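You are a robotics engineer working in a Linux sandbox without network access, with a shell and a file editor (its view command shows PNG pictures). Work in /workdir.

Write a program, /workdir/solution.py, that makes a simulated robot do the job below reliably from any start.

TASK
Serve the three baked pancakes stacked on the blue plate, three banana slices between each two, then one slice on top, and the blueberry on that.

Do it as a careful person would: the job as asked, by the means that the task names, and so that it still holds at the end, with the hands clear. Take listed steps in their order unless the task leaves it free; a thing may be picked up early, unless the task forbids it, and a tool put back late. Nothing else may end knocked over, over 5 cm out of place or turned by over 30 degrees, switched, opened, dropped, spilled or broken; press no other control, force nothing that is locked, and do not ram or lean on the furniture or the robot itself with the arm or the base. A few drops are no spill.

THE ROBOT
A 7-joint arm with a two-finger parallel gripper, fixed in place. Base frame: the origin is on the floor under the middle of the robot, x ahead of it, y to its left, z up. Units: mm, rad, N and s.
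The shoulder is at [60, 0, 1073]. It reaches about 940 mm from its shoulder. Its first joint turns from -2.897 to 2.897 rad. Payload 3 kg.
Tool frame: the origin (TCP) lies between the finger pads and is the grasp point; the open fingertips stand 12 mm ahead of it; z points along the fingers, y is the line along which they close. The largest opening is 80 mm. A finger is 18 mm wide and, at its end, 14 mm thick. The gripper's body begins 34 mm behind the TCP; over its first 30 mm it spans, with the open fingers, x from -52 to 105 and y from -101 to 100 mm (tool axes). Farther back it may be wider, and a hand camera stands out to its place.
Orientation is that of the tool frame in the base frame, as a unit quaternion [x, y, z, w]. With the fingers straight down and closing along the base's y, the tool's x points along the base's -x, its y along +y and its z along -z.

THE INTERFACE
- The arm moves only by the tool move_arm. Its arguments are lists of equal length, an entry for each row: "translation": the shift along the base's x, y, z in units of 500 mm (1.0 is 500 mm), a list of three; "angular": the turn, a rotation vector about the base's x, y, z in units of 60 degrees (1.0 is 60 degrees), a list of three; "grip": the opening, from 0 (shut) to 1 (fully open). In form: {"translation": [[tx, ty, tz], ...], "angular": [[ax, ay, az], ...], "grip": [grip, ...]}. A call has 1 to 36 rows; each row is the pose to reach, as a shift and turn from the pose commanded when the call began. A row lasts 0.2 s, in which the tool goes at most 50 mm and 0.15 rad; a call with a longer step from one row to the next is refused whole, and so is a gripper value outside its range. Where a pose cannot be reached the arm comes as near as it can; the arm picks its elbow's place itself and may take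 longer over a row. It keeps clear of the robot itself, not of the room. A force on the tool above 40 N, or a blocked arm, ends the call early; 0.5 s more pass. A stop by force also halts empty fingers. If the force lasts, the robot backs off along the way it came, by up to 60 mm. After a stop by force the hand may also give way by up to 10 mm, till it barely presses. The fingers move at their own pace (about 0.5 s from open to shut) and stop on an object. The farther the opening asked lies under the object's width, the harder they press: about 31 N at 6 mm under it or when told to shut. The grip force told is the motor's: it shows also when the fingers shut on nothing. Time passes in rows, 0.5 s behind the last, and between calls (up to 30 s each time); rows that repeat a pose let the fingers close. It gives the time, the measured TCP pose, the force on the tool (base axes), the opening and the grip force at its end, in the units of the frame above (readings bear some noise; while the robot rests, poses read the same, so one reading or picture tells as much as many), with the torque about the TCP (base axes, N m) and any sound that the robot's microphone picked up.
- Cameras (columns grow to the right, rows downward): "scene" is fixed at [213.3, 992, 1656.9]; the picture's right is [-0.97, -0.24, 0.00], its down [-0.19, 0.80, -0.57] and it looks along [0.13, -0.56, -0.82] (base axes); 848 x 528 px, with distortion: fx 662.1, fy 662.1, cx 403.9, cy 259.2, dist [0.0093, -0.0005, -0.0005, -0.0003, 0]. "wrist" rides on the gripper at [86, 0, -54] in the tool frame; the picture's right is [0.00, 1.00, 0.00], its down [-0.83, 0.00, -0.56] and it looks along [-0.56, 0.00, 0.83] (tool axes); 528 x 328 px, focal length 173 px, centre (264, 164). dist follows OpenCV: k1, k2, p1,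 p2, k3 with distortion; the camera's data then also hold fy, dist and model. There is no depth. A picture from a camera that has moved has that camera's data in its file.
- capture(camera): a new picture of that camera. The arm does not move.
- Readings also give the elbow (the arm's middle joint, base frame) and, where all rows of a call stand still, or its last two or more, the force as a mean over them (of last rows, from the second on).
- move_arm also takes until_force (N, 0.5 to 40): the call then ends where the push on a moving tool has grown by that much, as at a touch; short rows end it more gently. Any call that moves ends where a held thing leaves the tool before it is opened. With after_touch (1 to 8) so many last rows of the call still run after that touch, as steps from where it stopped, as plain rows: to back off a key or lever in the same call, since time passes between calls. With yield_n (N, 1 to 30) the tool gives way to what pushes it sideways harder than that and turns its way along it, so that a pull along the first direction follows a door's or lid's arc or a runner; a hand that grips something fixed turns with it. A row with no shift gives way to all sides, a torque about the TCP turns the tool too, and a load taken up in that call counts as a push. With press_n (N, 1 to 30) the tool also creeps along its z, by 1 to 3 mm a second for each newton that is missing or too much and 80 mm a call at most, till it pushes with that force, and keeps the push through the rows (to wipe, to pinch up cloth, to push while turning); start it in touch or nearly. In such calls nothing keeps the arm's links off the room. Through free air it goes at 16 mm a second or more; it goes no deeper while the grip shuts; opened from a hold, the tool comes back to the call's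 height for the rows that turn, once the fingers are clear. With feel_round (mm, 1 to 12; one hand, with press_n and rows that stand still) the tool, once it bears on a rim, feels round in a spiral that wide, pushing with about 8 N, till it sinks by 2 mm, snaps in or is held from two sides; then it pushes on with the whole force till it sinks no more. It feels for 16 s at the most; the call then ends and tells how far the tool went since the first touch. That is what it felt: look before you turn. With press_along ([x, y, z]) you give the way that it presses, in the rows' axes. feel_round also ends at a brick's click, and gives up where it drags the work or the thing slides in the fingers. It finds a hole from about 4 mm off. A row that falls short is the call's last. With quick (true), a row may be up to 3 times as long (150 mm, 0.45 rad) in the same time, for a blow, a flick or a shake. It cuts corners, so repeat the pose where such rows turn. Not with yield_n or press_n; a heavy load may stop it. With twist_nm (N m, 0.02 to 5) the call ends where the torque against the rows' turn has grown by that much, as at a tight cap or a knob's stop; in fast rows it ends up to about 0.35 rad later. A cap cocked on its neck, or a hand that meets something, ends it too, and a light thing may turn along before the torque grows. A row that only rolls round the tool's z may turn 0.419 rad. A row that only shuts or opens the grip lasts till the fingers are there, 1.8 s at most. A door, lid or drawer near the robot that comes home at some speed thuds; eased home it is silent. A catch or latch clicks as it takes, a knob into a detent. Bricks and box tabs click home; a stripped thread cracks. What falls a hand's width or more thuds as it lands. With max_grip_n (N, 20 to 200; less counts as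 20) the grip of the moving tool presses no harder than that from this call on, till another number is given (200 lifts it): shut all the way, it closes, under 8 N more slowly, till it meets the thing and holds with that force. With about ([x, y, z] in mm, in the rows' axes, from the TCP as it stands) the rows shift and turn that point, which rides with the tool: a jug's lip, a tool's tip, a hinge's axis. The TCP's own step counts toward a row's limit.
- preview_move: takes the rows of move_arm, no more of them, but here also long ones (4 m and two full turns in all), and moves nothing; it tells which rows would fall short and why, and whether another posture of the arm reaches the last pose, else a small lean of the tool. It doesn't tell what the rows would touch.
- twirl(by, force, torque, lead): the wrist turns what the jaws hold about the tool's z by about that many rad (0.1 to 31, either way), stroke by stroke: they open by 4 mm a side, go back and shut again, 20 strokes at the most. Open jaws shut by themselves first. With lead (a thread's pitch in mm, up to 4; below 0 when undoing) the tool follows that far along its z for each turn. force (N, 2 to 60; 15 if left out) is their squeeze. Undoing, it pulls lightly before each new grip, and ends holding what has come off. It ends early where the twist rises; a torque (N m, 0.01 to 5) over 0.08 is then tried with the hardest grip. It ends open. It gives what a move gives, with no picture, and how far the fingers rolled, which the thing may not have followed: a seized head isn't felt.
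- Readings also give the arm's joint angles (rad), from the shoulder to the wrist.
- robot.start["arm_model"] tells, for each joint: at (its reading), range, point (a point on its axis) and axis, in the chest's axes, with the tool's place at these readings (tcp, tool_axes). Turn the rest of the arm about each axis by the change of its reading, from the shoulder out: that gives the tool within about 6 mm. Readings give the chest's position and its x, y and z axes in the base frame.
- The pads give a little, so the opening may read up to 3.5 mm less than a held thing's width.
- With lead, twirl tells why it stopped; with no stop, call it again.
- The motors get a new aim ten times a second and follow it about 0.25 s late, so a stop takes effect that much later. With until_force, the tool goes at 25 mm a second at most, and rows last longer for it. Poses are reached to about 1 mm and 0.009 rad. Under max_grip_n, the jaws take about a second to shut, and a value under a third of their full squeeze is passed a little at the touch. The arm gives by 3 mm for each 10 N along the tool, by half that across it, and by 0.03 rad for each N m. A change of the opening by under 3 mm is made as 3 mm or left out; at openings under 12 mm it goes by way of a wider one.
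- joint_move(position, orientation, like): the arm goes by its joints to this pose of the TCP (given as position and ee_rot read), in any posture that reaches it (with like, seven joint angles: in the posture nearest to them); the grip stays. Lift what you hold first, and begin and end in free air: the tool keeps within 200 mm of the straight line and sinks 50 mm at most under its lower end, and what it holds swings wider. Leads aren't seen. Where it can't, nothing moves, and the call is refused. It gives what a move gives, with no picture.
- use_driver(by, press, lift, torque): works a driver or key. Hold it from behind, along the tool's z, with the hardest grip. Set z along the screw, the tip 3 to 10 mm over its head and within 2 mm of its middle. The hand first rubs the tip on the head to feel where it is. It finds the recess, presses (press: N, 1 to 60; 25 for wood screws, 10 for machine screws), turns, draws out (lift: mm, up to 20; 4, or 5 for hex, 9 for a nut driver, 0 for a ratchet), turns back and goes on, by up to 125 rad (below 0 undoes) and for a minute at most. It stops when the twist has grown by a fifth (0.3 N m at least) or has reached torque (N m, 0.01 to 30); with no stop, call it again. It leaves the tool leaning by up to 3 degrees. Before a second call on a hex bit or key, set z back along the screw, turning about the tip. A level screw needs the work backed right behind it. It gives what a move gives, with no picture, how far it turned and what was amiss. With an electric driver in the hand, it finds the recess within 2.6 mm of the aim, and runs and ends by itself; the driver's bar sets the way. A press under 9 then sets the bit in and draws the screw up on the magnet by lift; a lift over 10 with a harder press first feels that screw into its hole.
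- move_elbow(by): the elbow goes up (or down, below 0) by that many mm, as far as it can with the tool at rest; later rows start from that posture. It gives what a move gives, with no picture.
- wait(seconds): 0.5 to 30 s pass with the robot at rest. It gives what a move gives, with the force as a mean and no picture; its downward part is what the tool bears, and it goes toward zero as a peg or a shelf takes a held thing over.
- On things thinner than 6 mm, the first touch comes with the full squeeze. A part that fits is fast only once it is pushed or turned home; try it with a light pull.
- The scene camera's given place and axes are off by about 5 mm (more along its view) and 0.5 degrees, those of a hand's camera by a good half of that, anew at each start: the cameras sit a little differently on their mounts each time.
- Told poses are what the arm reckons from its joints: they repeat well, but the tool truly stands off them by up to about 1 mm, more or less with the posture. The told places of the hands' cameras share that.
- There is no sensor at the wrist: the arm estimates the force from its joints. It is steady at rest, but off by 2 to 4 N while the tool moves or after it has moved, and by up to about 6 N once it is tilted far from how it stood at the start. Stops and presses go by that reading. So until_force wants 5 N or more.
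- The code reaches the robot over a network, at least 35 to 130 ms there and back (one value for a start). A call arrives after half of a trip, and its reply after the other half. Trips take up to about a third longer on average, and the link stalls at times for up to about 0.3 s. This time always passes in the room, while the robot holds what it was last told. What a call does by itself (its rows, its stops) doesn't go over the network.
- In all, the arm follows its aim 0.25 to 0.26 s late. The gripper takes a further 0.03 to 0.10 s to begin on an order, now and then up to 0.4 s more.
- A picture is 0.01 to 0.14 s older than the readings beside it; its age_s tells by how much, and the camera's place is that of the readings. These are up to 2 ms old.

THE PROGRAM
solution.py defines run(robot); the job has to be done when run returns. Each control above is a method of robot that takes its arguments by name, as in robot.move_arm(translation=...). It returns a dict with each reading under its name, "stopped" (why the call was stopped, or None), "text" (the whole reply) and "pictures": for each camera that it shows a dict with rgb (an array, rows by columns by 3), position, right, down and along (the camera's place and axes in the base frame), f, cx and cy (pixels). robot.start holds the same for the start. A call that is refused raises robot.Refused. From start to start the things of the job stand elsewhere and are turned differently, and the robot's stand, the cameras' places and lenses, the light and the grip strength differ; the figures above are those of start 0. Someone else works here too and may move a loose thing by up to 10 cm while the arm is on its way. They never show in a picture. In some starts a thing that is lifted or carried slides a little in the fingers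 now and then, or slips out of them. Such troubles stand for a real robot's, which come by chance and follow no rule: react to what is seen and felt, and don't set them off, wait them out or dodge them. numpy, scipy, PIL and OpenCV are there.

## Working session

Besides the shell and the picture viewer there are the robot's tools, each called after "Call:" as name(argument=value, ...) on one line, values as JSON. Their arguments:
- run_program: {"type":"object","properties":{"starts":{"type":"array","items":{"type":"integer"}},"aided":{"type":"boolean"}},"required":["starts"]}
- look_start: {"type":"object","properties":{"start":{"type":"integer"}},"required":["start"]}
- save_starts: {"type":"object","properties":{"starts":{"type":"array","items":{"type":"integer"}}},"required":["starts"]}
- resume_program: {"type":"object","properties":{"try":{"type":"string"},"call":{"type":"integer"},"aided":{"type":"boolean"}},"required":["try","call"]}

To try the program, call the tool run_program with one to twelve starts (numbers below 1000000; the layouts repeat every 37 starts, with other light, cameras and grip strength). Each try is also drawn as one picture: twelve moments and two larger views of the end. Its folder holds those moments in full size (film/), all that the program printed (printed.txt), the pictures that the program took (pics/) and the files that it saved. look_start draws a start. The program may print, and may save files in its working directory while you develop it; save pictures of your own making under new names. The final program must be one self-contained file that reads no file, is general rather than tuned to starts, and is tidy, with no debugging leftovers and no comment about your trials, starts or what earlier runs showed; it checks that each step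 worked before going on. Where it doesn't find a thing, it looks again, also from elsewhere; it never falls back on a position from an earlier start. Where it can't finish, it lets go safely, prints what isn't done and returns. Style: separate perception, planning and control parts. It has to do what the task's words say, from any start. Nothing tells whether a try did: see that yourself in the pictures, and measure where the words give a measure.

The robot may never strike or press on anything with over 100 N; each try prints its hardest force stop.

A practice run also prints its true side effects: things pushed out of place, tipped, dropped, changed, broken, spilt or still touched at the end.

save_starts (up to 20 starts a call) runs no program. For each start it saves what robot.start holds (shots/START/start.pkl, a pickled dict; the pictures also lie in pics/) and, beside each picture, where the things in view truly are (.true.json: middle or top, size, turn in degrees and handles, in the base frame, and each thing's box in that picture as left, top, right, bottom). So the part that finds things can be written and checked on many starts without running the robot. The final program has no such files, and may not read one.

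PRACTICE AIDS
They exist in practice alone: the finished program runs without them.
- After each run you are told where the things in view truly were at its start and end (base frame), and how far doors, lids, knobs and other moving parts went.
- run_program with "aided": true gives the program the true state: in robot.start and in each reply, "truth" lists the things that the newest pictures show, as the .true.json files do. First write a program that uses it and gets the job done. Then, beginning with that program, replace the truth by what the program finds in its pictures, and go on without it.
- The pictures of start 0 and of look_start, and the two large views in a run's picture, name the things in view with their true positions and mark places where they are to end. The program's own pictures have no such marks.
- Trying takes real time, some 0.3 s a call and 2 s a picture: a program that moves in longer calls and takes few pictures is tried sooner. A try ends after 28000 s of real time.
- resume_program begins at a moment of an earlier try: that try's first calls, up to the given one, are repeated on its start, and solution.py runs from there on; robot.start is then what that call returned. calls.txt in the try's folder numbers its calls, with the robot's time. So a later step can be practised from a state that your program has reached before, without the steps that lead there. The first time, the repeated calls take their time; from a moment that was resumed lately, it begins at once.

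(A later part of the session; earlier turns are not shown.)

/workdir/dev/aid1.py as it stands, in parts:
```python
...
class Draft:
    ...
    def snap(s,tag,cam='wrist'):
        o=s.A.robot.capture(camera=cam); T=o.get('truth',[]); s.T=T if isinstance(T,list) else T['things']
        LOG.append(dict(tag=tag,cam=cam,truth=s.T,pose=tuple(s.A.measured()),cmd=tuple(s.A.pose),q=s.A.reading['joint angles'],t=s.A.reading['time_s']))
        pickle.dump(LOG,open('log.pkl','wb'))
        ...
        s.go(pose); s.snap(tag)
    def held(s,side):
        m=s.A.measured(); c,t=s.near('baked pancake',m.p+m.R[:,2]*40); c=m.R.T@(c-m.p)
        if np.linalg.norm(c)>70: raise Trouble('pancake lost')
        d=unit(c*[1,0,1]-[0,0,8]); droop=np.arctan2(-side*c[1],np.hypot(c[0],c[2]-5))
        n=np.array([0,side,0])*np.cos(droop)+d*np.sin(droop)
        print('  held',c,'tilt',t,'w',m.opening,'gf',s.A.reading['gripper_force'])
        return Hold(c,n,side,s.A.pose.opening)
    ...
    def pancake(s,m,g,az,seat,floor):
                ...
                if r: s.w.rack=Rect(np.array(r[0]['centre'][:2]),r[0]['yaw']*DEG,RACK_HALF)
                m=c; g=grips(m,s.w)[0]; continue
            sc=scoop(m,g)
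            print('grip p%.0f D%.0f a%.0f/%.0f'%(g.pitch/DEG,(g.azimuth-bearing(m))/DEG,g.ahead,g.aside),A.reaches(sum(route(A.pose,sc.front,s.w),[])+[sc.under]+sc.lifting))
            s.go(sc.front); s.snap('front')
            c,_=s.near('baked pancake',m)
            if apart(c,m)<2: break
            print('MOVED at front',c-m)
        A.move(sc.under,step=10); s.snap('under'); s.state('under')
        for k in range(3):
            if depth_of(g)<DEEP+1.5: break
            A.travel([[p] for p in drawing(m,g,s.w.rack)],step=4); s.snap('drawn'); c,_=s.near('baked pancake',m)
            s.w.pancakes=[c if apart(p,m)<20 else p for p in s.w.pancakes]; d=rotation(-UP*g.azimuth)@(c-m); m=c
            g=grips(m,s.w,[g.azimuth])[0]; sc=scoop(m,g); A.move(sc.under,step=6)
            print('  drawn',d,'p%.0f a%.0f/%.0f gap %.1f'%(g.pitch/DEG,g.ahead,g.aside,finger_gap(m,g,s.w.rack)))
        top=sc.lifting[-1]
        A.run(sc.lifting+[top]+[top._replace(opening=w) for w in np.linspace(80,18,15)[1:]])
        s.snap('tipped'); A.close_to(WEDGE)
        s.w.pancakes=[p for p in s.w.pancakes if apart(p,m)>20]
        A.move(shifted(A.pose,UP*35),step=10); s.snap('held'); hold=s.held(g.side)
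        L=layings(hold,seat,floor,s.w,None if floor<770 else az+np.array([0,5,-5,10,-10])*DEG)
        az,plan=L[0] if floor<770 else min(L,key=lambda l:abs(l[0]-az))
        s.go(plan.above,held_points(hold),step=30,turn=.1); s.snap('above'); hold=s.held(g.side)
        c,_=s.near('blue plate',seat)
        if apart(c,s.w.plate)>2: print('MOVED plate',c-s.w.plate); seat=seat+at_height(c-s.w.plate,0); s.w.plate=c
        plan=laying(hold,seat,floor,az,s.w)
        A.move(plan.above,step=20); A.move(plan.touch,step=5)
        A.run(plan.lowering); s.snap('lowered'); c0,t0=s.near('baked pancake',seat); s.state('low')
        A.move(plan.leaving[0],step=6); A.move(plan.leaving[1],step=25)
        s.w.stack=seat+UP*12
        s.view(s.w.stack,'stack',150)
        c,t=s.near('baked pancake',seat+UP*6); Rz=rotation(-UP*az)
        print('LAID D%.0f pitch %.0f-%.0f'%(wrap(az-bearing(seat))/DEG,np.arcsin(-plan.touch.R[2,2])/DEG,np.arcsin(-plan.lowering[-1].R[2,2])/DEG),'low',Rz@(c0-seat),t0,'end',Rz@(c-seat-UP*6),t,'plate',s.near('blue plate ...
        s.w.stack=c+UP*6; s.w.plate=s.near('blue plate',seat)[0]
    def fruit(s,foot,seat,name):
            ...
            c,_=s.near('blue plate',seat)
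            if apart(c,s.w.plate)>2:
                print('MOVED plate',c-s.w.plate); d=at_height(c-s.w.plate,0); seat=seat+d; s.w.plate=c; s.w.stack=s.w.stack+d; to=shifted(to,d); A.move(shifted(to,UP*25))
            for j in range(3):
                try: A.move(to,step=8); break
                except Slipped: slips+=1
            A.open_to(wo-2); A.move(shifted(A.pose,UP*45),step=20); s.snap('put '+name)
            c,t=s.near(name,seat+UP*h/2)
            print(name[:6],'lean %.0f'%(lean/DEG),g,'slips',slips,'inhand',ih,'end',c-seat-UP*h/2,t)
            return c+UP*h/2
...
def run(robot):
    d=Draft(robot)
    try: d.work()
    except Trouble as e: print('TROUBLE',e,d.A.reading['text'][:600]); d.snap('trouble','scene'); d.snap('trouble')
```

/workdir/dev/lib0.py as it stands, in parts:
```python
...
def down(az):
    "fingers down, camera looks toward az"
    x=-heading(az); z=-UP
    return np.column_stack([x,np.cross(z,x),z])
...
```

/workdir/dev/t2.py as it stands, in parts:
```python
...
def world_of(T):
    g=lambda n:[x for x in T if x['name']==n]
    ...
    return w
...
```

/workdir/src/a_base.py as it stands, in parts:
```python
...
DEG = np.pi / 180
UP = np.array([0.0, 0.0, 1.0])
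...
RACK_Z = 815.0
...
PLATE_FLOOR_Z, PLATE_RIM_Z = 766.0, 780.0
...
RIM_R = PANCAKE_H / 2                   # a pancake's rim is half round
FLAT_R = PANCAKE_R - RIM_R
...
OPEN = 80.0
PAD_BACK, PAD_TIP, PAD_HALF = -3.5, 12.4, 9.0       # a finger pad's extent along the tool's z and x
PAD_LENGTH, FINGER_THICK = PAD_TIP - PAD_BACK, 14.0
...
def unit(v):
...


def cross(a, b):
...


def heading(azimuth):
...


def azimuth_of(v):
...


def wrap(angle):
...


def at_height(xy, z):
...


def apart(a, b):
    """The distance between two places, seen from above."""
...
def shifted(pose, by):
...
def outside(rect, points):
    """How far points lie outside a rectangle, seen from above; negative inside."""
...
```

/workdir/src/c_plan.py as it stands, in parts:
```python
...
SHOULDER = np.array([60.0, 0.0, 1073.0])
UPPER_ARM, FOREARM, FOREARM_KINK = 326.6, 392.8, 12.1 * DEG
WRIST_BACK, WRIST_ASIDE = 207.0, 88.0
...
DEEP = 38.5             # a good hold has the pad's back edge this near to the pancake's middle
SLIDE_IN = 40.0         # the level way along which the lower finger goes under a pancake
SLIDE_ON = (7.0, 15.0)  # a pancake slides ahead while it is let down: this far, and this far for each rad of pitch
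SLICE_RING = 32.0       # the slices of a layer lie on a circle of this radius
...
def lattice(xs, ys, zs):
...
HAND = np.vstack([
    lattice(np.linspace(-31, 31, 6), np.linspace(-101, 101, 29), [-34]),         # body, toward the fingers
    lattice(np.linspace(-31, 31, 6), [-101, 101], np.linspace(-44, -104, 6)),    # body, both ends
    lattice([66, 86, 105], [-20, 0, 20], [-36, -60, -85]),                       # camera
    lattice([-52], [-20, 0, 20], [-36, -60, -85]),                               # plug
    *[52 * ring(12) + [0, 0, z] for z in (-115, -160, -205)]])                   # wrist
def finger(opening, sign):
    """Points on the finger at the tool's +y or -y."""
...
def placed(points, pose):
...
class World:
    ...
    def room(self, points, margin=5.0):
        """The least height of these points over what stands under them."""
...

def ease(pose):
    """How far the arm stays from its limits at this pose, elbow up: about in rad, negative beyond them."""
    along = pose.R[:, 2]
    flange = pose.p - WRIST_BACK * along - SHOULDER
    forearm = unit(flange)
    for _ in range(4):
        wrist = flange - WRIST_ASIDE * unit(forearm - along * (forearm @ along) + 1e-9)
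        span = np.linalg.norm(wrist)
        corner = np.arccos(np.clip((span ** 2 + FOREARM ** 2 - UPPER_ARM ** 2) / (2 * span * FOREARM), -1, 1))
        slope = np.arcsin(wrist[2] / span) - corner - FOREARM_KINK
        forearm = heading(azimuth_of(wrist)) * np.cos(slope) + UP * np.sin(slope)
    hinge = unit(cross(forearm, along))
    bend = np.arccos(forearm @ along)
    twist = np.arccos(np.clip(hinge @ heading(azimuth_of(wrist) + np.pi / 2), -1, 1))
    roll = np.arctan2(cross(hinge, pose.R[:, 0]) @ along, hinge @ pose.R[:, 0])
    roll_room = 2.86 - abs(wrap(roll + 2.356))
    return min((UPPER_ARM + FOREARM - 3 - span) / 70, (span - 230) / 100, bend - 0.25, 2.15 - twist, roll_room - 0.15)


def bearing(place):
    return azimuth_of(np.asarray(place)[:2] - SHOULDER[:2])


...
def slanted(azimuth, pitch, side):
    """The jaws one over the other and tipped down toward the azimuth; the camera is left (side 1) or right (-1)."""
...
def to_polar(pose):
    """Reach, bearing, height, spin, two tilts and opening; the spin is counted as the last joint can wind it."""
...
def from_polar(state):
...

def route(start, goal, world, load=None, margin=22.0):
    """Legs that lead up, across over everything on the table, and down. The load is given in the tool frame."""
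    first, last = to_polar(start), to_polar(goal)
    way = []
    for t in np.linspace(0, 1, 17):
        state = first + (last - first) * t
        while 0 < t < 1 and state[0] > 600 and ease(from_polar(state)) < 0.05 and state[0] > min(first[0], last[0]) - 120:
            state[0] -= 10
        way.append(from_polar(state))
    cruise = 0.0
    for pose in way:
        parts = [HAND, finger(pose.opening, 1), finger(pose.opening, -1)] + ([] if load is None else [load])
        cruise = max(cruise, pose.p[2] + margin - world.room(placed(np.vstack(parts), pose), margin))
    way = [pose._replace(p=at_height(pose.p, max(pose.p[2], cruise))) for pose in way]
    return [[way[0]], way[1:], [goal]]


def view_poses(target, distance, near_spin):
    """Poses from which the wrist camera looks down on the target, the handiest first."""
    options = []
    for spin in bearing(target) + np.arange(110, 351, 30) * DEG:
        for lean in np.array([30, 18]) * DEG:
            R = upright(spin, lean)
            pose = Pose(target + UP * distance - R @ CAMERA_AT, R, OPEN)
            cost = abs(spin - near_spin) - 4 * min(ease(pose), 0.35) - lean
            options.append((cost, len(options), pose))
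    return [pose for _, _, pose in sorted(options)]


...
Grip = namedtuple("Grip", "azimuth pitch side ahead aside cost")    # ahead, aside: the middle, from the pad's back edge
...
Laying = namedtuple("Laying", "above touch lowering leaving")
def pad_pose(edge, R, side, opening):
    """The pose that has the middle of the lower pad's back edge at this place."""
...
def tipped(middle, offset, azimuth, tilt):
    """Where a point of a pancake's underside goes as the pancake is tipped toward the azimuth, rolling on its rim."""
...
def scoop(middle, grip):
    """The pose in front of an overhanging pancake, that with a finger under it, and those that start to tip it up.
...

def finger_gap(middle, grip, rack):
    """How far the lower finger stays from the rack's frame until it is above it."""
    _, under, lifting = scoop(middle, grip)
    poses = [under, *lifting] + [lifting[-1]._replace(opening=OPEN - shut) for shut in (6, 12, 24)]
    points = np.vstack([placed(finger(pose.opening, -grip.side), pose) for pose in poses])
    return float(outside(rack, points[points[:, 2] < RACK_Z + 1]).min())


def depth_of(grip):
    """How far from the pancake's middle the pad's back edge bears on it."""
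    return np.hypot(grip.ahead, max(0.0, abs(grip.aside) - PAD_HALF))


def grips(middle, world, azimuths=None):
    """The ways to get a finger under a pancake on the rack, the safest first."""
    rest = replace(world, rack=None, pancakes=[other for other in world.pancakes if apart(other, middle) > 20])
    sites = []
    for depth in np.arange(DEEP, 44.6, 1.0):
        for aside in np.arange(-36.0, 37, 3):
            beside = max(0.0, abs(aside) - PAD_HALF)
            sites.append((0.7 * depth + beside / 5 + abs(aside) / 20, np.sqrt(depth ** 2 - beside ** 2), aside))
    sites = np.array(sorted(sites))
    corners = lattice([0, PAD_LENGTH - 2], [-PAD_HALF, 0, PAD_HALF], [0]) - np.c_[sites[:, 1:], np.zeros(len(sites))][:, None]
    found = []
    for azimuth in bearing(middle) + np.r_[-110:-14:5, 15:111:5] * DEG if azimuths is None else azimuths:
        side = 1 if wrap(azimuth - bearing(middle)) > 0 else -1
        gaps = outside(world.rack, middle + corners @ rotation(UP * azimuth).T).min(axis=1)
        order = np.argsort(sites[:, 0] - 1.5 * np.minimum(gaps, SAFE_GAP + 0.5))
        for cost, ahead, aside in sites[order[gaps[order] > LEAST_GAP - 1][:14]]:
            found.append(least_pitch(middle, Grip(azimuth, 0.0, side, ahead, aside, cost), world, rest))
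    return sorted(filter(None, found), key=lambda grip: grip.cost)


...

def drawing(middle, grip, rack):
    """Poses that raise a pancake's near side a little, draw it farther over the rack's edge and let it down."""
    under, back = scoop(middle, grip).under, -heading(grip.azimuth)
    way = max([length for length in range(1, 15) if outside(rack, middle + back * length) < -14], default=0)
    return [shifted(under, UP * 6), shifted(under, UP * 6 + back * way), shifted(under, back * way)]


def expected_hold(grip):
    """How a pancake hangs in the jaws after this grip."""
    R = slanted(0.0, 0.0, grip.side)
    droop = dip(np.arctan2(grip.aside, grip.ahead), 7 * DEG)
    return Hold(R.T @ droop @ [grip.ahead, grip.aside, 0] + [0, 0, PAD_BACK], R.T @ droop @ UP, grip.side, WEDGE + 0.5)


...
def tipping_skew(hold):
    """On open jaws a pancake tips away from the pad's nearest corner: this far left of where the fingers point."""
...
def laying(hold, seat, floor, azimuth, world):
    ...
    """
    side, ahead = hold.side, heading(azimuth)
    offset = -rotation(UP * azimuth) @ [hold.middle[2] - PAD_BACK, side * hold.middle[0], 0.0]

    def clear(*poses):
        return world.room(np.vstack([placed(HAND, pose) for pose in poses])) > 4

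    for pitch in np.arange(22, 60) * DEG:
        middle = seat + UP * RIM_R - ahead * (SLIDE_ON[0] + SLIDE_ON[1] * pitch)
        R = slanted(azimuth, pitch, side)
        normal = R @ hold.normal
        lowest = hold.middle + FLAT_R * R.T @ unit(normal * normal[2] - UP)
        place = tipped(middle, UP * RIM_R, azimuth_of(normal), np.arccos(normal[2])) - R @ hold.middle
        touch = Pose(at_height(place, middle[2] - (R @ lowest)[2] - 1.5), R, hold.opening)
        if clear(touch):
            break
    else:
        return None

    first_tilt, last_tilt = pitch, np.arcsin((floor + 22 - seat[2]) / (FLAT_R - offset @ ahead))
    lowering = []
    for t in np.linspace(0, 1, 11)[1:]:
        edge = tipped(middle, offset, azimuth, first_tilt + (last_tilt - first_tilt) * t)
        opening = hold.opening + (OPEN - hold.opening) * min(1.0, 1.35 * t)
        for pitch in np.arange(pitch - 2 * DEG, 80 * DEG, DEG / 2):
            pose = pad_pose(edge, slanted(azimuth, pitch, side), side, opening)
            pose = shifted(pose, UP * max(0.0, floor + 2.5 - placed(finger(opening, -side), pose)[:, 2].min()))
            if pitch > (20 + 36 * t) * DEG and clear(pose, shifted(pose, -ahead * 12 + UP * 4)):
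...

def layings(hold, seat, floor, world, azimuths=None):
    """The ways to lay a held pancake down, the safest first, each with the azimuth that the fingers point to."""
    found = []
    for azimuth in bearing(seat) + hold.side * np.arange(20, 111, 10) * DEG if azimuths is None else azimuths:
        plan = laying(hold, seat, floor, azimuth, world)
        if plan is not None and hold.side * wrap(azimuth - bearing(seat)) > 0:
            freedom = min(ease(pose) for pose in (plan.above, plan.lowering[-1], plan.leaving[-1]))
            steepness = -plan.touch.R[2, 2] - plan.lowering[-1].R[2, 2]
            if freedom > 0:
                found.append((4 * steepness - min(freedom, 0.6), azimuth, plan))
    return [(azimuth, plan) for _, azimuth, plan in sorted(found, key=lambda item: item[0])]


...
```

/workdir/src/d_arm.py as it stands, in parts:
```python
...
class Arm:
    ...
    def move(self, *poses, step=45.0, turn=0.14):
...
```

```bash
cd /workdir && cat > dev/t3.py <<'EOF'
exec(open('/workdir/dev/t2.py').read().split("if __name__")[0])
T=json.load(open(f'/workdir/shots/1/pics/000_scene.true.json'))['things']
w=world_of(T); m=w.pancakes[2]
for D in (20,25,30,35):
  az=bearing(m)+D*DEG
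  for dep in (41.5,44.5):
    for aside in (24,27,30,33,36):
        g=Grip(az,21*DEG,1,np.sqrt(dep**2-(aside-9)**2),aside,0)
        sc=scoop(m,g); gap=finger_gap(m,g,w.rack)
        if gap<2: continue
        slide = [shifted(sc.front, (sc.under.p - sc.front.p) * t) for t in (0, 0.25, 0.5, 0.75, 1)]
        print(D,dep,aside,'gap %.1f'%gap,'room',[round(w.room(placed(HAND,p),3)) for p in slide+sc.lifting],np.round([ease(p) for p in (sc.front,sc.under,sc.lifting[-1])],2))
EOF
python3 dev/t3.py
```

```text
20 41.5 33 gap 2.9 room [-61, -61, -61, -57, -53, -50, -48] [ 0.14 -0.1  -0.09]
20 41.5 36 gap 4.8 room [6, 6, 6, 6, -8, -6, -4] [ 0.16 -0.11 -0.11]
20 44.5 33 gap 4.2 room [-47, -61, -61, -57, -53, -50, -47] [ 0.12 -0.08 -0.07]
20 44.5 36 gap 6.2 room [6, 6, 6, 6, -1, 1, 3] [ 0.14 -0.09 -0.09]
25 41.5 33 gap 3.5 room [6, 6, 6, 6, 6, 9, 11] [ 0.26 -0.07 -0.07]
25 41.5 36 gap 5.2 room [6, 6, 6, 6, 6, 9, 11] [ 0.27 -0.09 -0.08]
25 44.5 30 gap 3.1 room [6, 6, 6, 6, 6, 9, 13] [ 0.23 -0.03 -0.02]
25 44.5 33 gap 5.1 room [6, 6, 6, 6, 6, 9, 12] [ 0.25 -0.05 -0.05]
25 44.5 36 gap 6.8 room [6, 6, 6, 6, 6, 9, 11] [ 0.27 -0.07 -0.07]
30 41.5 30 gap 2.3 room [6, 6, 6, 6, 6, 9, 11] [ 0.3  -0.06 -0.05]
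30 41.5 33 gap 3.9 room [6, 6, 6, 6, 6, 9, 11] [ 0.26 -0.07 -0.07]
30 41.5 36 gap 5.2 room [6, 6, 6, 6, 6, 9, 11] [ 0.22 -0.07 -0.06]
30 44.5 27 gap 2.7 room [6, 6, 6, 6, 6, 9, 13] [ 0.34 -0.02 -0.01]
30 44.5 30 gap 4.0 room [6, 6, 6, 6, 6, 9, 13] [ 0.33 -0.04 -0.03]
30 44.5 33 gap 5.7 room [6, 6, 6, 6, 6, 9, 12] [ 0.3  -0.06 -0.05]
30 44.5 36 gap 7.2 room [6, 6, 6, 6, 6, 9, 11] [ 0.26 -0.07 -0.07]
35 41.5 30 gap 2.7 room [6, 6, 6, 6, 6, 9, 11] [ 0.21 -0.08 -0.06]
35 41.5 33 gap 4.0 room [6, 6, 6, 6, 6, 9, 11] [ 0.17 -0.12 -0.11]
35 41.5 36 gap 5.1 room [6, 6, 6, 6, 6, 9, 11] [ 0.13 -0.18 -0.16]
35 44.5 24 gap 2.0 room [6, 6, 6, 6, 6, 9, 11, 14] [ 0.3  -0.03 -0.02]
35 44.5 27 gap 3.7 room [6, 6, 6, 6, 6, 9, 13] [ 0.27 -0.05 -0.04]
35 44.5 30 gap 4.7 room [6, 6, 6, 6, 6, 9, 13] [ 0.24 -0.06 -0.06]
35 44.5 33 gap 6.1 room [6, 6, 6, 6, 6, 9, 12] [ 0.2  -0.09 -0.07]
35 44.5 36 gap 7.3 room [6, 6, 6, 6, 6, 9, 11] [ 0.16 -0.14 -0.12]
```

Call:
run_program(starts=[9,11,26,12], aided=true)

```text
start 9: the program ran to its end; ended at 27 s after 20 calls; force stops 0; side effects: none; picture: runs/028_start9/film.png
truly, at the start (base frame, mm): baked pancake middle [218.0, 835.0, 821.0], turned -50.0 degrees; baked pancake middle [288.0, 752.0, 821.0], turned 20.0 degrees; baked pancake middle [388.0, 827.0, 821.0], turned 90.0 degrees; banana slice middle [500.0, 428.0, 779.0], turned -65.0 degrees; banana slice middle [528.0, 368.0, 779.0], turned -34.0 degrees; banana slice middle [555.0, 308.0, 779.0], turned -3.0 degrees; banana slice middle [564.0, 457.0, 779.0], turned 28.0 degrees; banana slice middle [591.0, 397.0, 779.0], turned 59.0 degrees; banana slice middle [619.0, 337.0, 779.0], turned 90.0 degrees; banana slice middle [667.0, 395.0, 779.0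], turned 121.0 degrees; blueberry middle [639.0, 457.0, 778.0], turned -65.0 degrees; blue plate middle [406.0, 582.0, 770.0], turned -47.0 degrees
truly, at the end (base frame, mm): baked pancake middle [218.0, 835.0, 821.0], turned -50.0 degrees; baked pancake middle [288.0, 752.0, 821.0], turned 20.0 degrees; baked pancake middle [388.0, 827.0, 821.0], turned 90.0 degrees; banana slice middle [500.0, 428.0, 779.0], turned -65.0 degrees; banana slice middle [528.0, 368.0, 779.0], turned -34.0 degrees; banana slice middle [555.0, 308.0, 779.0], turned -3.0 degrees; banana slice middle [564.0, 457.0, 779.0], turned 28.0 degrees; banana slice middle [591.0, 397.0, 779.0], turned 59.0 degrees; banana slice middle [619.0, 337.0, 779.0], turned 90.0 degrees; banana slice middle [667.0, 395.0, 779.0], turned 121.0 degrees; blueberry middle [639.0, 457.0, 778.0], turned -65.0 degrees; blue plate middle [406.0, 582.0, 770.0], turned -47.0 degrees; pancake rack middle [310.0, 841.0, 787.0], turned -50.0 degrees; fruit board middle [591.0, 397.0, 766.0], turned -65.0 degrees
grip p39 D30 a44/18 False
TROUBLE a pose was out of reach time_s: 26.9
position: [321.3, 673.7, 887.7]
ee_rot: [0.924, -0.31, 0.12, 0.19]
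force: [-1.7, -0.1, 1.1]
wrist_torque: [-0.04, -0.22, -0.06]
gripper_width: 80.1
gripper_force: 0.1
joint angles: [1.07, 1.332, 0.785, 0.483, -0.942, 1.878, -1.105]
elbow: [163.0, 309.1, 1090.9]
out of reach, approached as far as the arm can: row 14 (row 14: the arm is stretched; short by 2.0 mm and 0.122 rad)
joints allow a turn about the tool's z of: [3.142, -2.443]
chest position: [-0.1, 0.1, 1072.9]
chest axes: [[1.0, 0.0, 0.0], [0.0, 1.0, 0.0], [0.0, 0.0, 1.0]]

start 11: the program ran to its end; ended at 31 s after 20 calls; force stops 0; side effects: none; picture: runs/028_start11/film.png
truly, at the start (base frame, mm): baked pancake middle [308.0, 698.0, 821.0], turned -34.0 degrees; baked pancake middle [398.0, 638.0, 821.0], turned 36.0 degrees; baked pancake middle [474.0, 737.0, 821.0], turned 106.0 degrees; banana slice middle [605.0, 196.0, 779.0], turned -20.0 degrees; banana slice middle [667.0, 173.0, 779.0], turned 11.0 degrees; banana slice middle [729.0, 150.0, 779.0], turned 42.0 degrees; banana slice middle [629.0, 262.0, 779.0], turned 73.0 degrees; banana slice middle [691.0, 239.0, 779.0], turned 104.0 degrees; banana slice middle [753.0, 216.0, 779.0], turned 135.0 degrees; banana slice middle [746.0, 291.0, 779.0], turned 166.0 degrees; blueberry middle [682.0, 315.0, 778.0], turned -20.0 degrees; blue plate middle [479.0, 440.0, 770.0], turned -49.0 degrees; pancake rack middle [394.0, 729.0, 787.0], turned -34.0 degrees
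truly, at the end (base frame, mm): baked pancake middle [308.0, 698.0, 821.0], turned -34.0 degrees; baked pancake middle [398.0, 638.0, 821.0], turned 36.0 degrees; baked pancake middle [474.0, 737.0, 821.0], turned 106.0 degrees; banana slice middle [605.0, 196.0, 779.0], turned -20.0 degrees; banana slice middle [667.0, 173.0, 779.0], turned 11.0 degrees; banana slice middle [729.0, 150.0, 779.0], turned 42.0 degrees; banana slice middle [629.0, 262.0, 779.0], turned 73.0 degrees; banana slice middle [691.0, 239.0, 779.0], turned 104.0 degrees; banana slice middle [753.0, 216.0, 779.0], turned 135.0 degrees; banana slice middle [746.0, 291.0, 779.0], turned 166.0 degrees; blueberry middle [682.0, 315.0, 778.0], turned -20.0 degrees; blue plate middle [479.0, 440.0, 770.0], turned -49.0 degrees; pancake rack middle [394.0, 729.0, 787.0], turned -34.0 degrees
grip p21 D50 a41/24 False
TROUBLE a pose was out of reach time_s: 30.5
position: [399.3, 594.4, 904.0]
ee_rot: [0.873, -0.4, 0.048, 0.275]
force: [0.1, 0.5, -0.2]
wrist_torque: [-0.19, 0.14, 0.13]
gripper_width: 79.9
gripper_force: 0.1
joint angles: [1.059, 1.236, 0.124, 0.485, -0.234, 1.979, -1.182]
elbow: [211.1, 289.0, 1099.9]
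out of reach, approached as far as the arm can: row 16 (row 16: the arm is stretched; short by 2.0 mm and 0.07 rad)
joints allow a turn about the tool's z of: [3.316, -2.443]
chest position: [-0.1, -0.1, 1072.9]
chest axes: [[1.0, -0.0001, 0.0001], [0.0001, 1.0, 0.0001], [-0.0001, -0.0001, 1.0]]

start 26: the program ran to its end; ended at 36 s after 20 calls; force stops 0; side effects: none; picture: runs/028_start26/film.png
truly, at the start (base frame, mm): baked pancake middle [80.0, 754.0, 821.0], turned -16.0 degrees; baked pancake middle [183.0, 724.0, 821.0], turned 54.0 degrees; baked pancake middle [226.0, 841.0, 821.0], turned 124.0 degrees; banana slice middle [430.0, 425.0, 779.0], turned -57.0 degrees; banana slice middle [466.0, 370.0, 779.0], turned -26.0 degrees; banana slice middle [501.0, 314.0, 779.0], turned 5.0 degrees; banana slice middle [489.0, 463.0, 779.0], turned 36.0 degrees; banana slice middle [524.0, 408.0, 779.0], turned 67.0 degrees; banana slice middle [560.0, 352.0, 779.0], turned 98.0 degrees; banana slice middle [599.0, 417.0, 779.0], turned 129.0 degrees; blueberry middle [563.0, 474.0, 778.0], turned -57.0 degrees; blue plate middle [426.0, 676.0, 770.0], turned -47.0 degrees; fruit board middle [524.0, 408.0, 766.0], turned -57.0 degrees
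truly, at the end (base frame, mm): baked pancake middle [80.0, 754.0, 821.0], turned -16.0 degrees; baked pancake middle [183.0, 724.0, 821.0], turned 54.0 degrees; baked pancake middle [226.0, 841.0, 821.0], turned 124.0 degrees; banana slice middle [430.0, 425.0, 779.0], turned -57.0 degrees; banana slice middle [466.0, 370.0, 779.0], turned -26.0 degrees; banana slice middle [501.0, 314.0, 779.0], turned 5.0 degrees; banana slice middle [489.0, 463.0, 779.0], turned 36.0 degrees; banana slice middle [524.0, 408.0, 779.0], turned 67.0 degrees; banana slice middle [560.0, 352.0, 779.0], turned 98.0 degrees; banana slice middle [599.0, 417.0, 779.0], turned 129.0 degrees; blueberry middle [563.0, 474.0, 778.0], turned -57.0 degrees; blue plate middle [426.0, 676.0, 770.0], turned -47.0 degrees; pancake rack middle [152.0, 810.0, 787.0], turned -16.0 degrees; fruit board middle [524.0, 408.0, 766.0], turned -57.0 degrees
grip p35 D35 a31/33 False
TROUBLE a pose was out of reach time_s: 35.9
position: [198.3, 684.3, 900.0]
ee_rot: [0.911, -0.332, 0.081, 0.231]
force: [-0.6, 0.1, -1.9]
wrist_torque: [-0.07, 0.04, 0.02]
gripper_width: 79.9
gripper_force: 0.1
joint angles: [1.281, 1.237, 0.391, 0.515, -0.415, 1.916, -0.976]
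elbow: [122.0, 318.9, 1103.9]
out of reach, approached as far as the arm can: row 16 (row 16: the arm is stretched; short by 2.0 mm and 0.087 rad)
joints allow a turn about the tool's z of: [3.142, -2.618]
chest position: [-0.3, 0.1, 1073.0]
chest axes: [[1.0, -0.0001, 0.0002], [0.0001, 1.0, -0.0001], [-0.0002, 0.0001, 1.0]]

start 12: the program ran to its end; ended at 276 s after 218 calls; force stops 0; side effects: none; picture: runs/028_start12/film.png
truly, at the start (base frame, mm): baked pancake middle [170.0, 644.0, 821.0], turned -18.0 degrees; baked pancake middle [273.0, 610.0, 821.0], turned 52.0 degrees; baked pancake middle [319.0, 725.0, 821.0], turned 122.0 degrees; banana slice middle [576.0, 336.0, 779.0], turned -56.0 degrees; banana slice middle [613.0, 282.0, 779.0], turned -25.0 degrees; banana slice middle [650.0, 227.0, 779.0], turned 6.0 degrees; banana slice middle [634.0, 375.0, 779.0], turned 37.0 degrees; banana slice middle [671.0, 321.0, 779.0], turned 68.0 degrees; banana slice middle [708.0, 266.0, 779.0], turned 99.0 degrees; banana slice middle [746.0, 332.0, 779.0], turned 130.0 degrees; blueberry middle [707.0, 388.0, 778.0], turned -56.0 degrees; blue plate middle [515.0, 548.0, 770.0], turned -48.0 degrees; fruit board middle [671.0, 321.0, 766.0], turned -56.0 degrees
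truly, at the end (base frame, mm): baked pancake middle [528.0, 556.0, 799.0], turned -56.0 degrees; baked pancake middle [528.0, 566.0, 826.0], turned 16.0 degrees; baked pancake middle [524.0, 539.0, 772.0], turned 103.0 degrees; banana slice middle [504.0, 514.0, 786.0], turned 35.0 degrees; banana slice middle [520.0, 587.0, 813.0], turned 92.0 degrees; banana slice middle [509.0, 530.0, 813.0], turned 127.0 degrees; banana slice middle [528.0, 566.0, 840.0], turned 155.0 degrees; blueberry middle [528.0, 566.0, 854.0], turned -37.0 degrees; blue plate middle [523.0, 541.0, 770.0], turned -50.0 degrees; pancake rack middle [245.0, 697.0, 787.0], turned -18.0 degrees; fruit board middle [671.0, 321.0, 766.0], turned -56.0 degrees
grip p29 D75 a44/15 True
  under  t   34 err [0.1 0.3 0. ] rot [ 0.1 -0.3  0.2] q [ 0.6  1.3  0.8  1.1  0.4  1.  -0.3] e0.39
  drawn [-0.8 -0.6  0. ] p35 a44/9 gap 4.7
  drawn [0.8 0.6 0. ] p29 a44/15 gap 4.2
  drawn [-4.4 -0.6  0. ] p35 a40/9 gap 4.4
  held [ 9.4 -3.  42.1] tilt 40 w 12.8 gf 0.8
  held [ 8.6 -2.8 41.3] tilt 44 w 12.8 gf 1.1
  low    t   63 err [ 0.2 -0.2 -0.2] rot [-0.   0.3  0. ] q [ 0.3  1.   0.5  1.5  0.3  0.8 -0.2] e0.70
LAID D80 pitch 39-56 low [-3.6  0.4 11. ] 6 end [-12.7  -1.    0. ] 0 plate [ 8. -7.  0.]
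banana lean 0 (30.7, 0.7) slips 0 inhand [-0.3 -1.   7.2] end [-0.4  0.4  0.5] 0
banana lean 0 (31.0, 0.6) slips 0 inhand [ 0.4 -0.5  7. ] end [0.  0.  0.5] 0
banana lean 0 (31.0, 0.8) slips 0 inhand [-0.2 -0.   7.1] end [-0.5  0.4  0.5] 0
grip p21 D-75 a30/33 True
  under  t  136 err [ 0.1 -0.2  0. ] rot [-0.2  0.1  0.2] q [ 1.6  0.7  0.1  1.9 -1.4  1.3  1. ] e0.81
  held [-36.    2.9  29.2] tilt 23 w 12.2 gf 0.8
  held [-32.8   3.3  33.5] tilt 39 w 12.2 gf 0.6
  low    t  153 err [0.2 0.5 0. ] rot [ 0. -0.  0.] q [ 1.   0.7  0.   1.7 -0.8  0.9  0.5] e0.63
LAID D-80 pitch 35-56 low [-5.2 16.7  6. ] 0 end [-5.2 16.7  0. ] 0 plate [0. 0. 0.]
banana lean 0 (30.7, 0.8) slips 0 inhand [-0.3 -0.3  8. ] end [0.6 0.  0.5] 0
banana lean 0 (31.0, 1.0) slips 0 inhand [-0.2 -0.8  6.9] end [0.4 0.1 0.5] 0
banana lean 0 (30.7, 1.5) slips 0 inhand [-0.9  0.2  6.9] end [ 0.2 -0.4  0.5] 0
grip p21 D-65 a30/33 True
  under  t  220 err [ 0.4 -0.5  0. ] rot [-0.   0.1 -0.2] q [ 1.4  0.6  0.1  2.  -1.6  1.2  1. ] e0.62
  held [-34.1   5.3  29.1] tilt 26 w 12.8 gf 1.5
  held [-34.3   5.9  30.1] tilt 29 w 12.8 gf 2.3
  low    t  235 err [-0.5  0.5  0. ] rot [ 0.  -0.   0.2] q [ 0.9  0.7  0.1  1.6 -0.9  1.   0.5] e0.67
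LAID D-80 pitch 24-56 low [-5.   8.7  6. ] 0 end [-5.   8.7  0. ] 0 plate [0. 0. 0.]
banana lean 0 (31.0, 0.4) slips 0 inhand [-0.9 -0.1  7.1] end [0.  0.  0.5] 0
bluebe lean 0 (16.8, 4.0) slips 0 inhand [-0.1  0.   7.8] end [0. 0. 0.] 0
```

```bash
cd /workdir && python3 - <<'EOF'
s=open('src/c_plan.py').read()
a=s.index('def ease('); b=s.index('def bearing(')
s=s[:a]+'''def posture(pose):
    """With the elbow up: the span from shoulder to wrist, and the wrist's twist, bend and roll."""
    along = pose.R[:, 2]
    flange = pose.p - WRIST_BACK * along - SHOULDER
    forearm = unit(flange)
    for _ in range(4):
        wrist = flange - WRIST_ASIDE * unit(forearm - along * (forearm @ along) + 1e-9)
        span = np.linalg.norm(wrist)
        corner = np.arccos(np.clip((span ** 2 + FOREARM ** 2 - UPPER_ARM ** 2) / (2 * span * FOREARM), -1, 1))
        slope = np.arcsin(wrist[2] / span) - corner - FOREARM_KINK
        forearm = heading(azimuth_of(wrist)) * np.cos(slope) + UP * np.sin(slope)
    hinge = unit(cross(forearm, along))
    twist = np.arccos(np.clip(hinge @ heading(azimuth_of(wrist) + np.pi / 2), -1, 1))
    roll = np.arctan2(cross(hinge, pose.R[:, 0]) @ along, hinge @ pose.R[:, 0])
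    return span, twist, np.arccos(forearm @ along), wrap(roll + 135 * DEG)


def ease(pose):
    """How far the arm stays from its limits at this pose: about in rad, negative beyond them."""
    span, twist, bend, roll = posture(pose)
    return min((UPPER_ARM + FOREARM - 3 - span) / 70, (span - 230) / 100, 2.25 - twist, bend - 0.25, 2.7 - abs(roll))


'''+s[b:]
a=s.index('def route('); b=s.index('def view_poses(')
s=s[:a]+'''def route(start, goal, world, load=None, margin=22.0):
    """Legs that lead up, across over everything on the table, and down. The load is given in the tool frame.

    An empty hand hangs straight down for a long spin, and the arm draws in where it would be stretched.
    """
    first, last = to_polar(start), to_polar(goal)
    t = np.linspace(0, 1, 21)[:, None]
    states = first + (last - first) * t
    if load is None:
        power = 1 + 2 * max(0.0, abs(last[3] - first[3]) - 0.5)
        states[:, 4:6] = first[4:6] * (1 - t) ** power + last[4:6] * t ** power
    spans = np.maximum(680, np.maximum(posture(start)[0] - 150 * t, posture(goal)[0] - 150 * (1 - t)))[:, 0]
    for _ in range(2):
        cruise = 0.0
        for pose in map(from_polar, states):
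            parts = [HAND, finger(pose.opening, 1), finger(pose.opening, -1)] + ([] if load is None else [load])
            cruise = max(cruise, pose.p[2] + margin - world.room(placed(np.vstack(parts), pose), margin))
        states[:, 2] = np.maximum(states[:, 2], cruise)
        for state, span in zip(states[1:-1], spans[1:-1]):
            state[0] -= max(0.0, posture(from_polar(state))[0] - span)
    way = [from_polar(state) for state in states]
    return [way[:1], way[1:], [goal]]


'''+s[b:]
# grips: deeper first contact, less skew
s=s.replace("for depth in np.arange(DEEP, 44.6, 1.0):","for depth in np.arange(DEEP, 43.6, 1.0):")
s=s.replace("sites.append((0.7 * depth + beside / 5 + abs(aside) / 20,","sites.append((0.4 * depth + 0.8 * max(0.0, depth - 41.5) + beside / 3.5 + abs(aside) / 20,")
a=s.index('def finger_gap('); b=s.index('def depth_of(')
s=s[:a]+'''def depth_of(grip):
    """How far from the pancake's middle the pad's back edge bears on it."""
    return np.hypot(grip.ahead, max(0.0, abs(grip.aside) - PAD_HALF))


def finger_gap(middle, grip, rack):
    """How far the lower finger stays from the rack's frame; for drawing a pancake out, its tip may reach under it."""
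    _, under, lifting = scoop(middle, grip)
    if depth_of(grip) > DEEP + 1.5:
        points = placed(finger(OPEN, -grip.side), shifted(under, UP * DRAW_LIFT))
        return float(np.min(outside(rack, points) + np.clip(RACK_Z - 3 - points[:, 2], 0, 2.5)))
    poses = [under, *lifting] + [lifting[-1]._replace(opening=OPEN - shut) for shut in (6, 12, 24)]
    points = np.vstack([placed(finger(pose.opening, -grip.side), pose) for pose in poses])
    return float(outside(rack, points[points[:, 2] < RACK_Z + 1]).min())


'''+s[s.index('def grips('):]
s=s.replace("corners = lattice([0, PAD_LENGTH - 2],","corners = lattice([0, PAD_LENGTH - 3],")
a=s.index('def drawing('); b=s.index('def expected_hold(')
s=s[:a]+'''def drawing(middle, grip, rack):
    """Poses that raise a pancake's near side a little, draw it farther over the rack's edge and let it down."""
    under = scoop(middle, grip).under
    back = -heading(grip.azimuth + np.arctan2(grip.aside - np.clip(grip.aside, -PAD_HALF, PAD_HALF), grip.ahead))
    way = back * max([length for length in range(1, 17) if outside(rack, middle + back * length) < -13], default=0)
    return [shifted(under, UP * DRAW_LIFT), shifted(under, UP * DRAW_LIFT + way), shifted(under, way)]


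'''+s[b:]
s=s.replace("SLIDE_IN = 40.0 ","DRAW_LIFT = 5.5\nSLIDE_IN = 40.0 ")
a=s.index("    first_tilt, last_tilt = pitch"); b=s.index('def layings(')
s=s[:a]+'''    def finger_clear(pose):
        ground = replace(world, stack=None if floor < PLATE_RIM_Z else at_height(seat, floor))
        return shifted(pose, UP * max(0.0, 2.5 - ground.room(placed(finger(pose.opening, -side), pose), 2.0)))

    first_tilt, last_tilt = pitch, np.arcsin((floor + 22 - seat[2]) / (FLAT_R - offset @ ahead))
    lowering = []
    for t in np.linspace(0, 1, 11)[1:]:
        edge = tipped(middle, offset, azimuth, first_tilt + (last_tilt - first_tilt) * t)
        opening = hold.opening + (OPEN - hold.opening) * min(1.0, 1.35 * t)
        for pitch in np.arange(pitch - 2 * DEG, 80 * DEG, DEG / 2):
            pose = finger_clear(pad_pose(edge, slanted(azimuth, pitch, side), side, opening))
            if pitch > (20 + 36 * t) * DEG and clear(pose, shifted(pose, -ahead * 12 + UP * 4)):
                break
        else:
            return None
        lowering.append(pose)
    back = -heading(azimuth + tipping_skew(hold))
    leaving = [finger_clear(shifted(pose, back * way + UP * way / 3)) for way in (5, 10, 15, 20)]
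    if not clear(*leaving):
        return None
    return Laying(shifted(touch, UP * 16), touch, lowering, leaving + [shifted(leaving[-1], UP * 50 + back * 12)])


'''+s[b:]
s=s.replace("middle = seat + UP * RIM_R - ahead * (SLIDE_ON[0] + SLIDE_ON[1] * pitch)","middle = seat + UP * RIM_R - heading(azimuth + 1.3 * tipping_skew(hold)) * (SLIDE_ON[0] + SLIDE_ON[1] * pitch)")
s=s.replace("SLIDE_ON = (7.0, 15.0)","SLIDE_ON = (8.0, 11.0)")
open('src/c_plan.py','w').write(s)
s=open('dev/aid1.py').read()
s=s.replace("A.move(plan.leaving[0],step=6); A.move(plan.leaving[1],step=25)","A.run(plan.leaving[:-1]); A.move(plan.leaving[-1],step=25)")
s=s.replace("s.snap('above'); hold=s.held(g.side)","s.snap('above'); hold=s.held(g.side,0)").replace("def held(s,side):","def held(s,side,say=1):").replace("        print('  held',c,","        if say: print('  held',c,")
s=s.replace("; s.state('under')","").replace("; s.state('low')","")
s=s.replace("print(name[:6],'lean","if slips or apart(c,seat)>2 or t or abs(ih[2]-7.5)>2 or g[1]>4.5: print(name[:6],'lean")
s=s.replace("print('TROUBLE',e,d.A.reading['text'][:600])","print('TROUBLE',e,[(k,v) for k,v in d.A.reading.items() if k.startswith(('out','joint an','posi'))])")
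open('dev/aid1.py','w').write(s)
EOF
python3 dev/t2.py 0 9 11 12 17 26 ; cat src/a_base.py src/c_plan.py src/d_arm.py dev/aid1.py > solution.py
```

```text
 0 p21 D-40 a42/ +9 g4.5 e0.26 c12.0 | p21 D-40 a42/ +9 g3.8 e0.22 c13.4 | p39 D+70 a42/ +0 g4.9 e0.79 c13.4 | lay 9 D 90 p43-56 10.8s
 9 p21 D-40 a42/ +0 g3.8 e0.47 c11.4 | p21 D-35 a42/ +0 g4.6 e0.24 c11.8 | p39 D+40 a44/ +9 g5.0 e0.05 c18.6 | lay 9 D 80 p43-56 7.9s
11 p21 D-40 a41/+18 g4.2 e0.26 c14.3 | p21 D-40 a40/+21 g4.5 e0.24 c15.0 | p21 D+40 a36/+30 g3.9 e0.48 c18.7 | lay 9 D 90 p45-56 8.8s
12 p21 D-45 a40/+21 g4.0 e0.31 c15.5 | p21 D+45 a39/-24 g4.4 e0.30 c15.9 | p29 D+80 a44/ +9 g4.6 e0.30 c15.1 | lay 8 D 80 p43-56 8.6s
17 p35 D-25 a40/ +9 g5.6 e0.11 c15.5 | p35 D+25 a40/ -9 g4.9 e0.10 c15.6 | p33 D+75 a41/+15 g4.7 e0.04 c17.7 | lay 8 D 90 p43-56 7.6s
26 p21 D-40 a42/+15 g4.3 e0.28 c14.3 | p31 D-25 a40/ +9 g4.8 e0.10 c14.8 | p35 D+50 a41/+18 g4.3 e0.17 c17.3 | lay 7 D 60 p44-56 8.8s
```

```bash
cd /workdir; ls; ls src dev runs; wc -l src/* dev/*.py
```

```text
dev
pics
runs
shots
solution.py
src
start0
dev:
a.png
aid1.py
b.png
e1.py
e2.py
e3.py
lib0.py
lib1.py
m.py
mk.sh
sheet.py
t1.py
t2.py
t3.py
x1.py
x2.py

runs:
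003_start16
004_start16
005_start16
006_start16
007_start16
008_start16
009_start16
010_start16
011_start16
012_start16
013_start1
013_start16
014_start16
015_start16
016_start16
017_start7
018_start16
018_start7
019_start7
020_start7
021_start0
022_start0
023_start0
024_start0
025_start0
026_start0
027_start0
028_start11
028_start12
028_start26
028_start9
x

src:
a_base.py
c_plan.py
d_arm.py
   94 src/a_base.py
  369 src/c_plan.py
   96 src/d_arm.py
  156 dev/aid1.py
   13 dev/e1.py
    3 dev/e2.py
   10 dev/e3.py
   39 dev/lib0.py
  130 dev/lib1.py
   17 dev/m.py
   11 dev/sheet.py
   22 dev/t1.py
   25 dev/t2.py
   12 dev/t3.py
   11 dev/x1.py
   12 dev/x2.py
 1020 total
```

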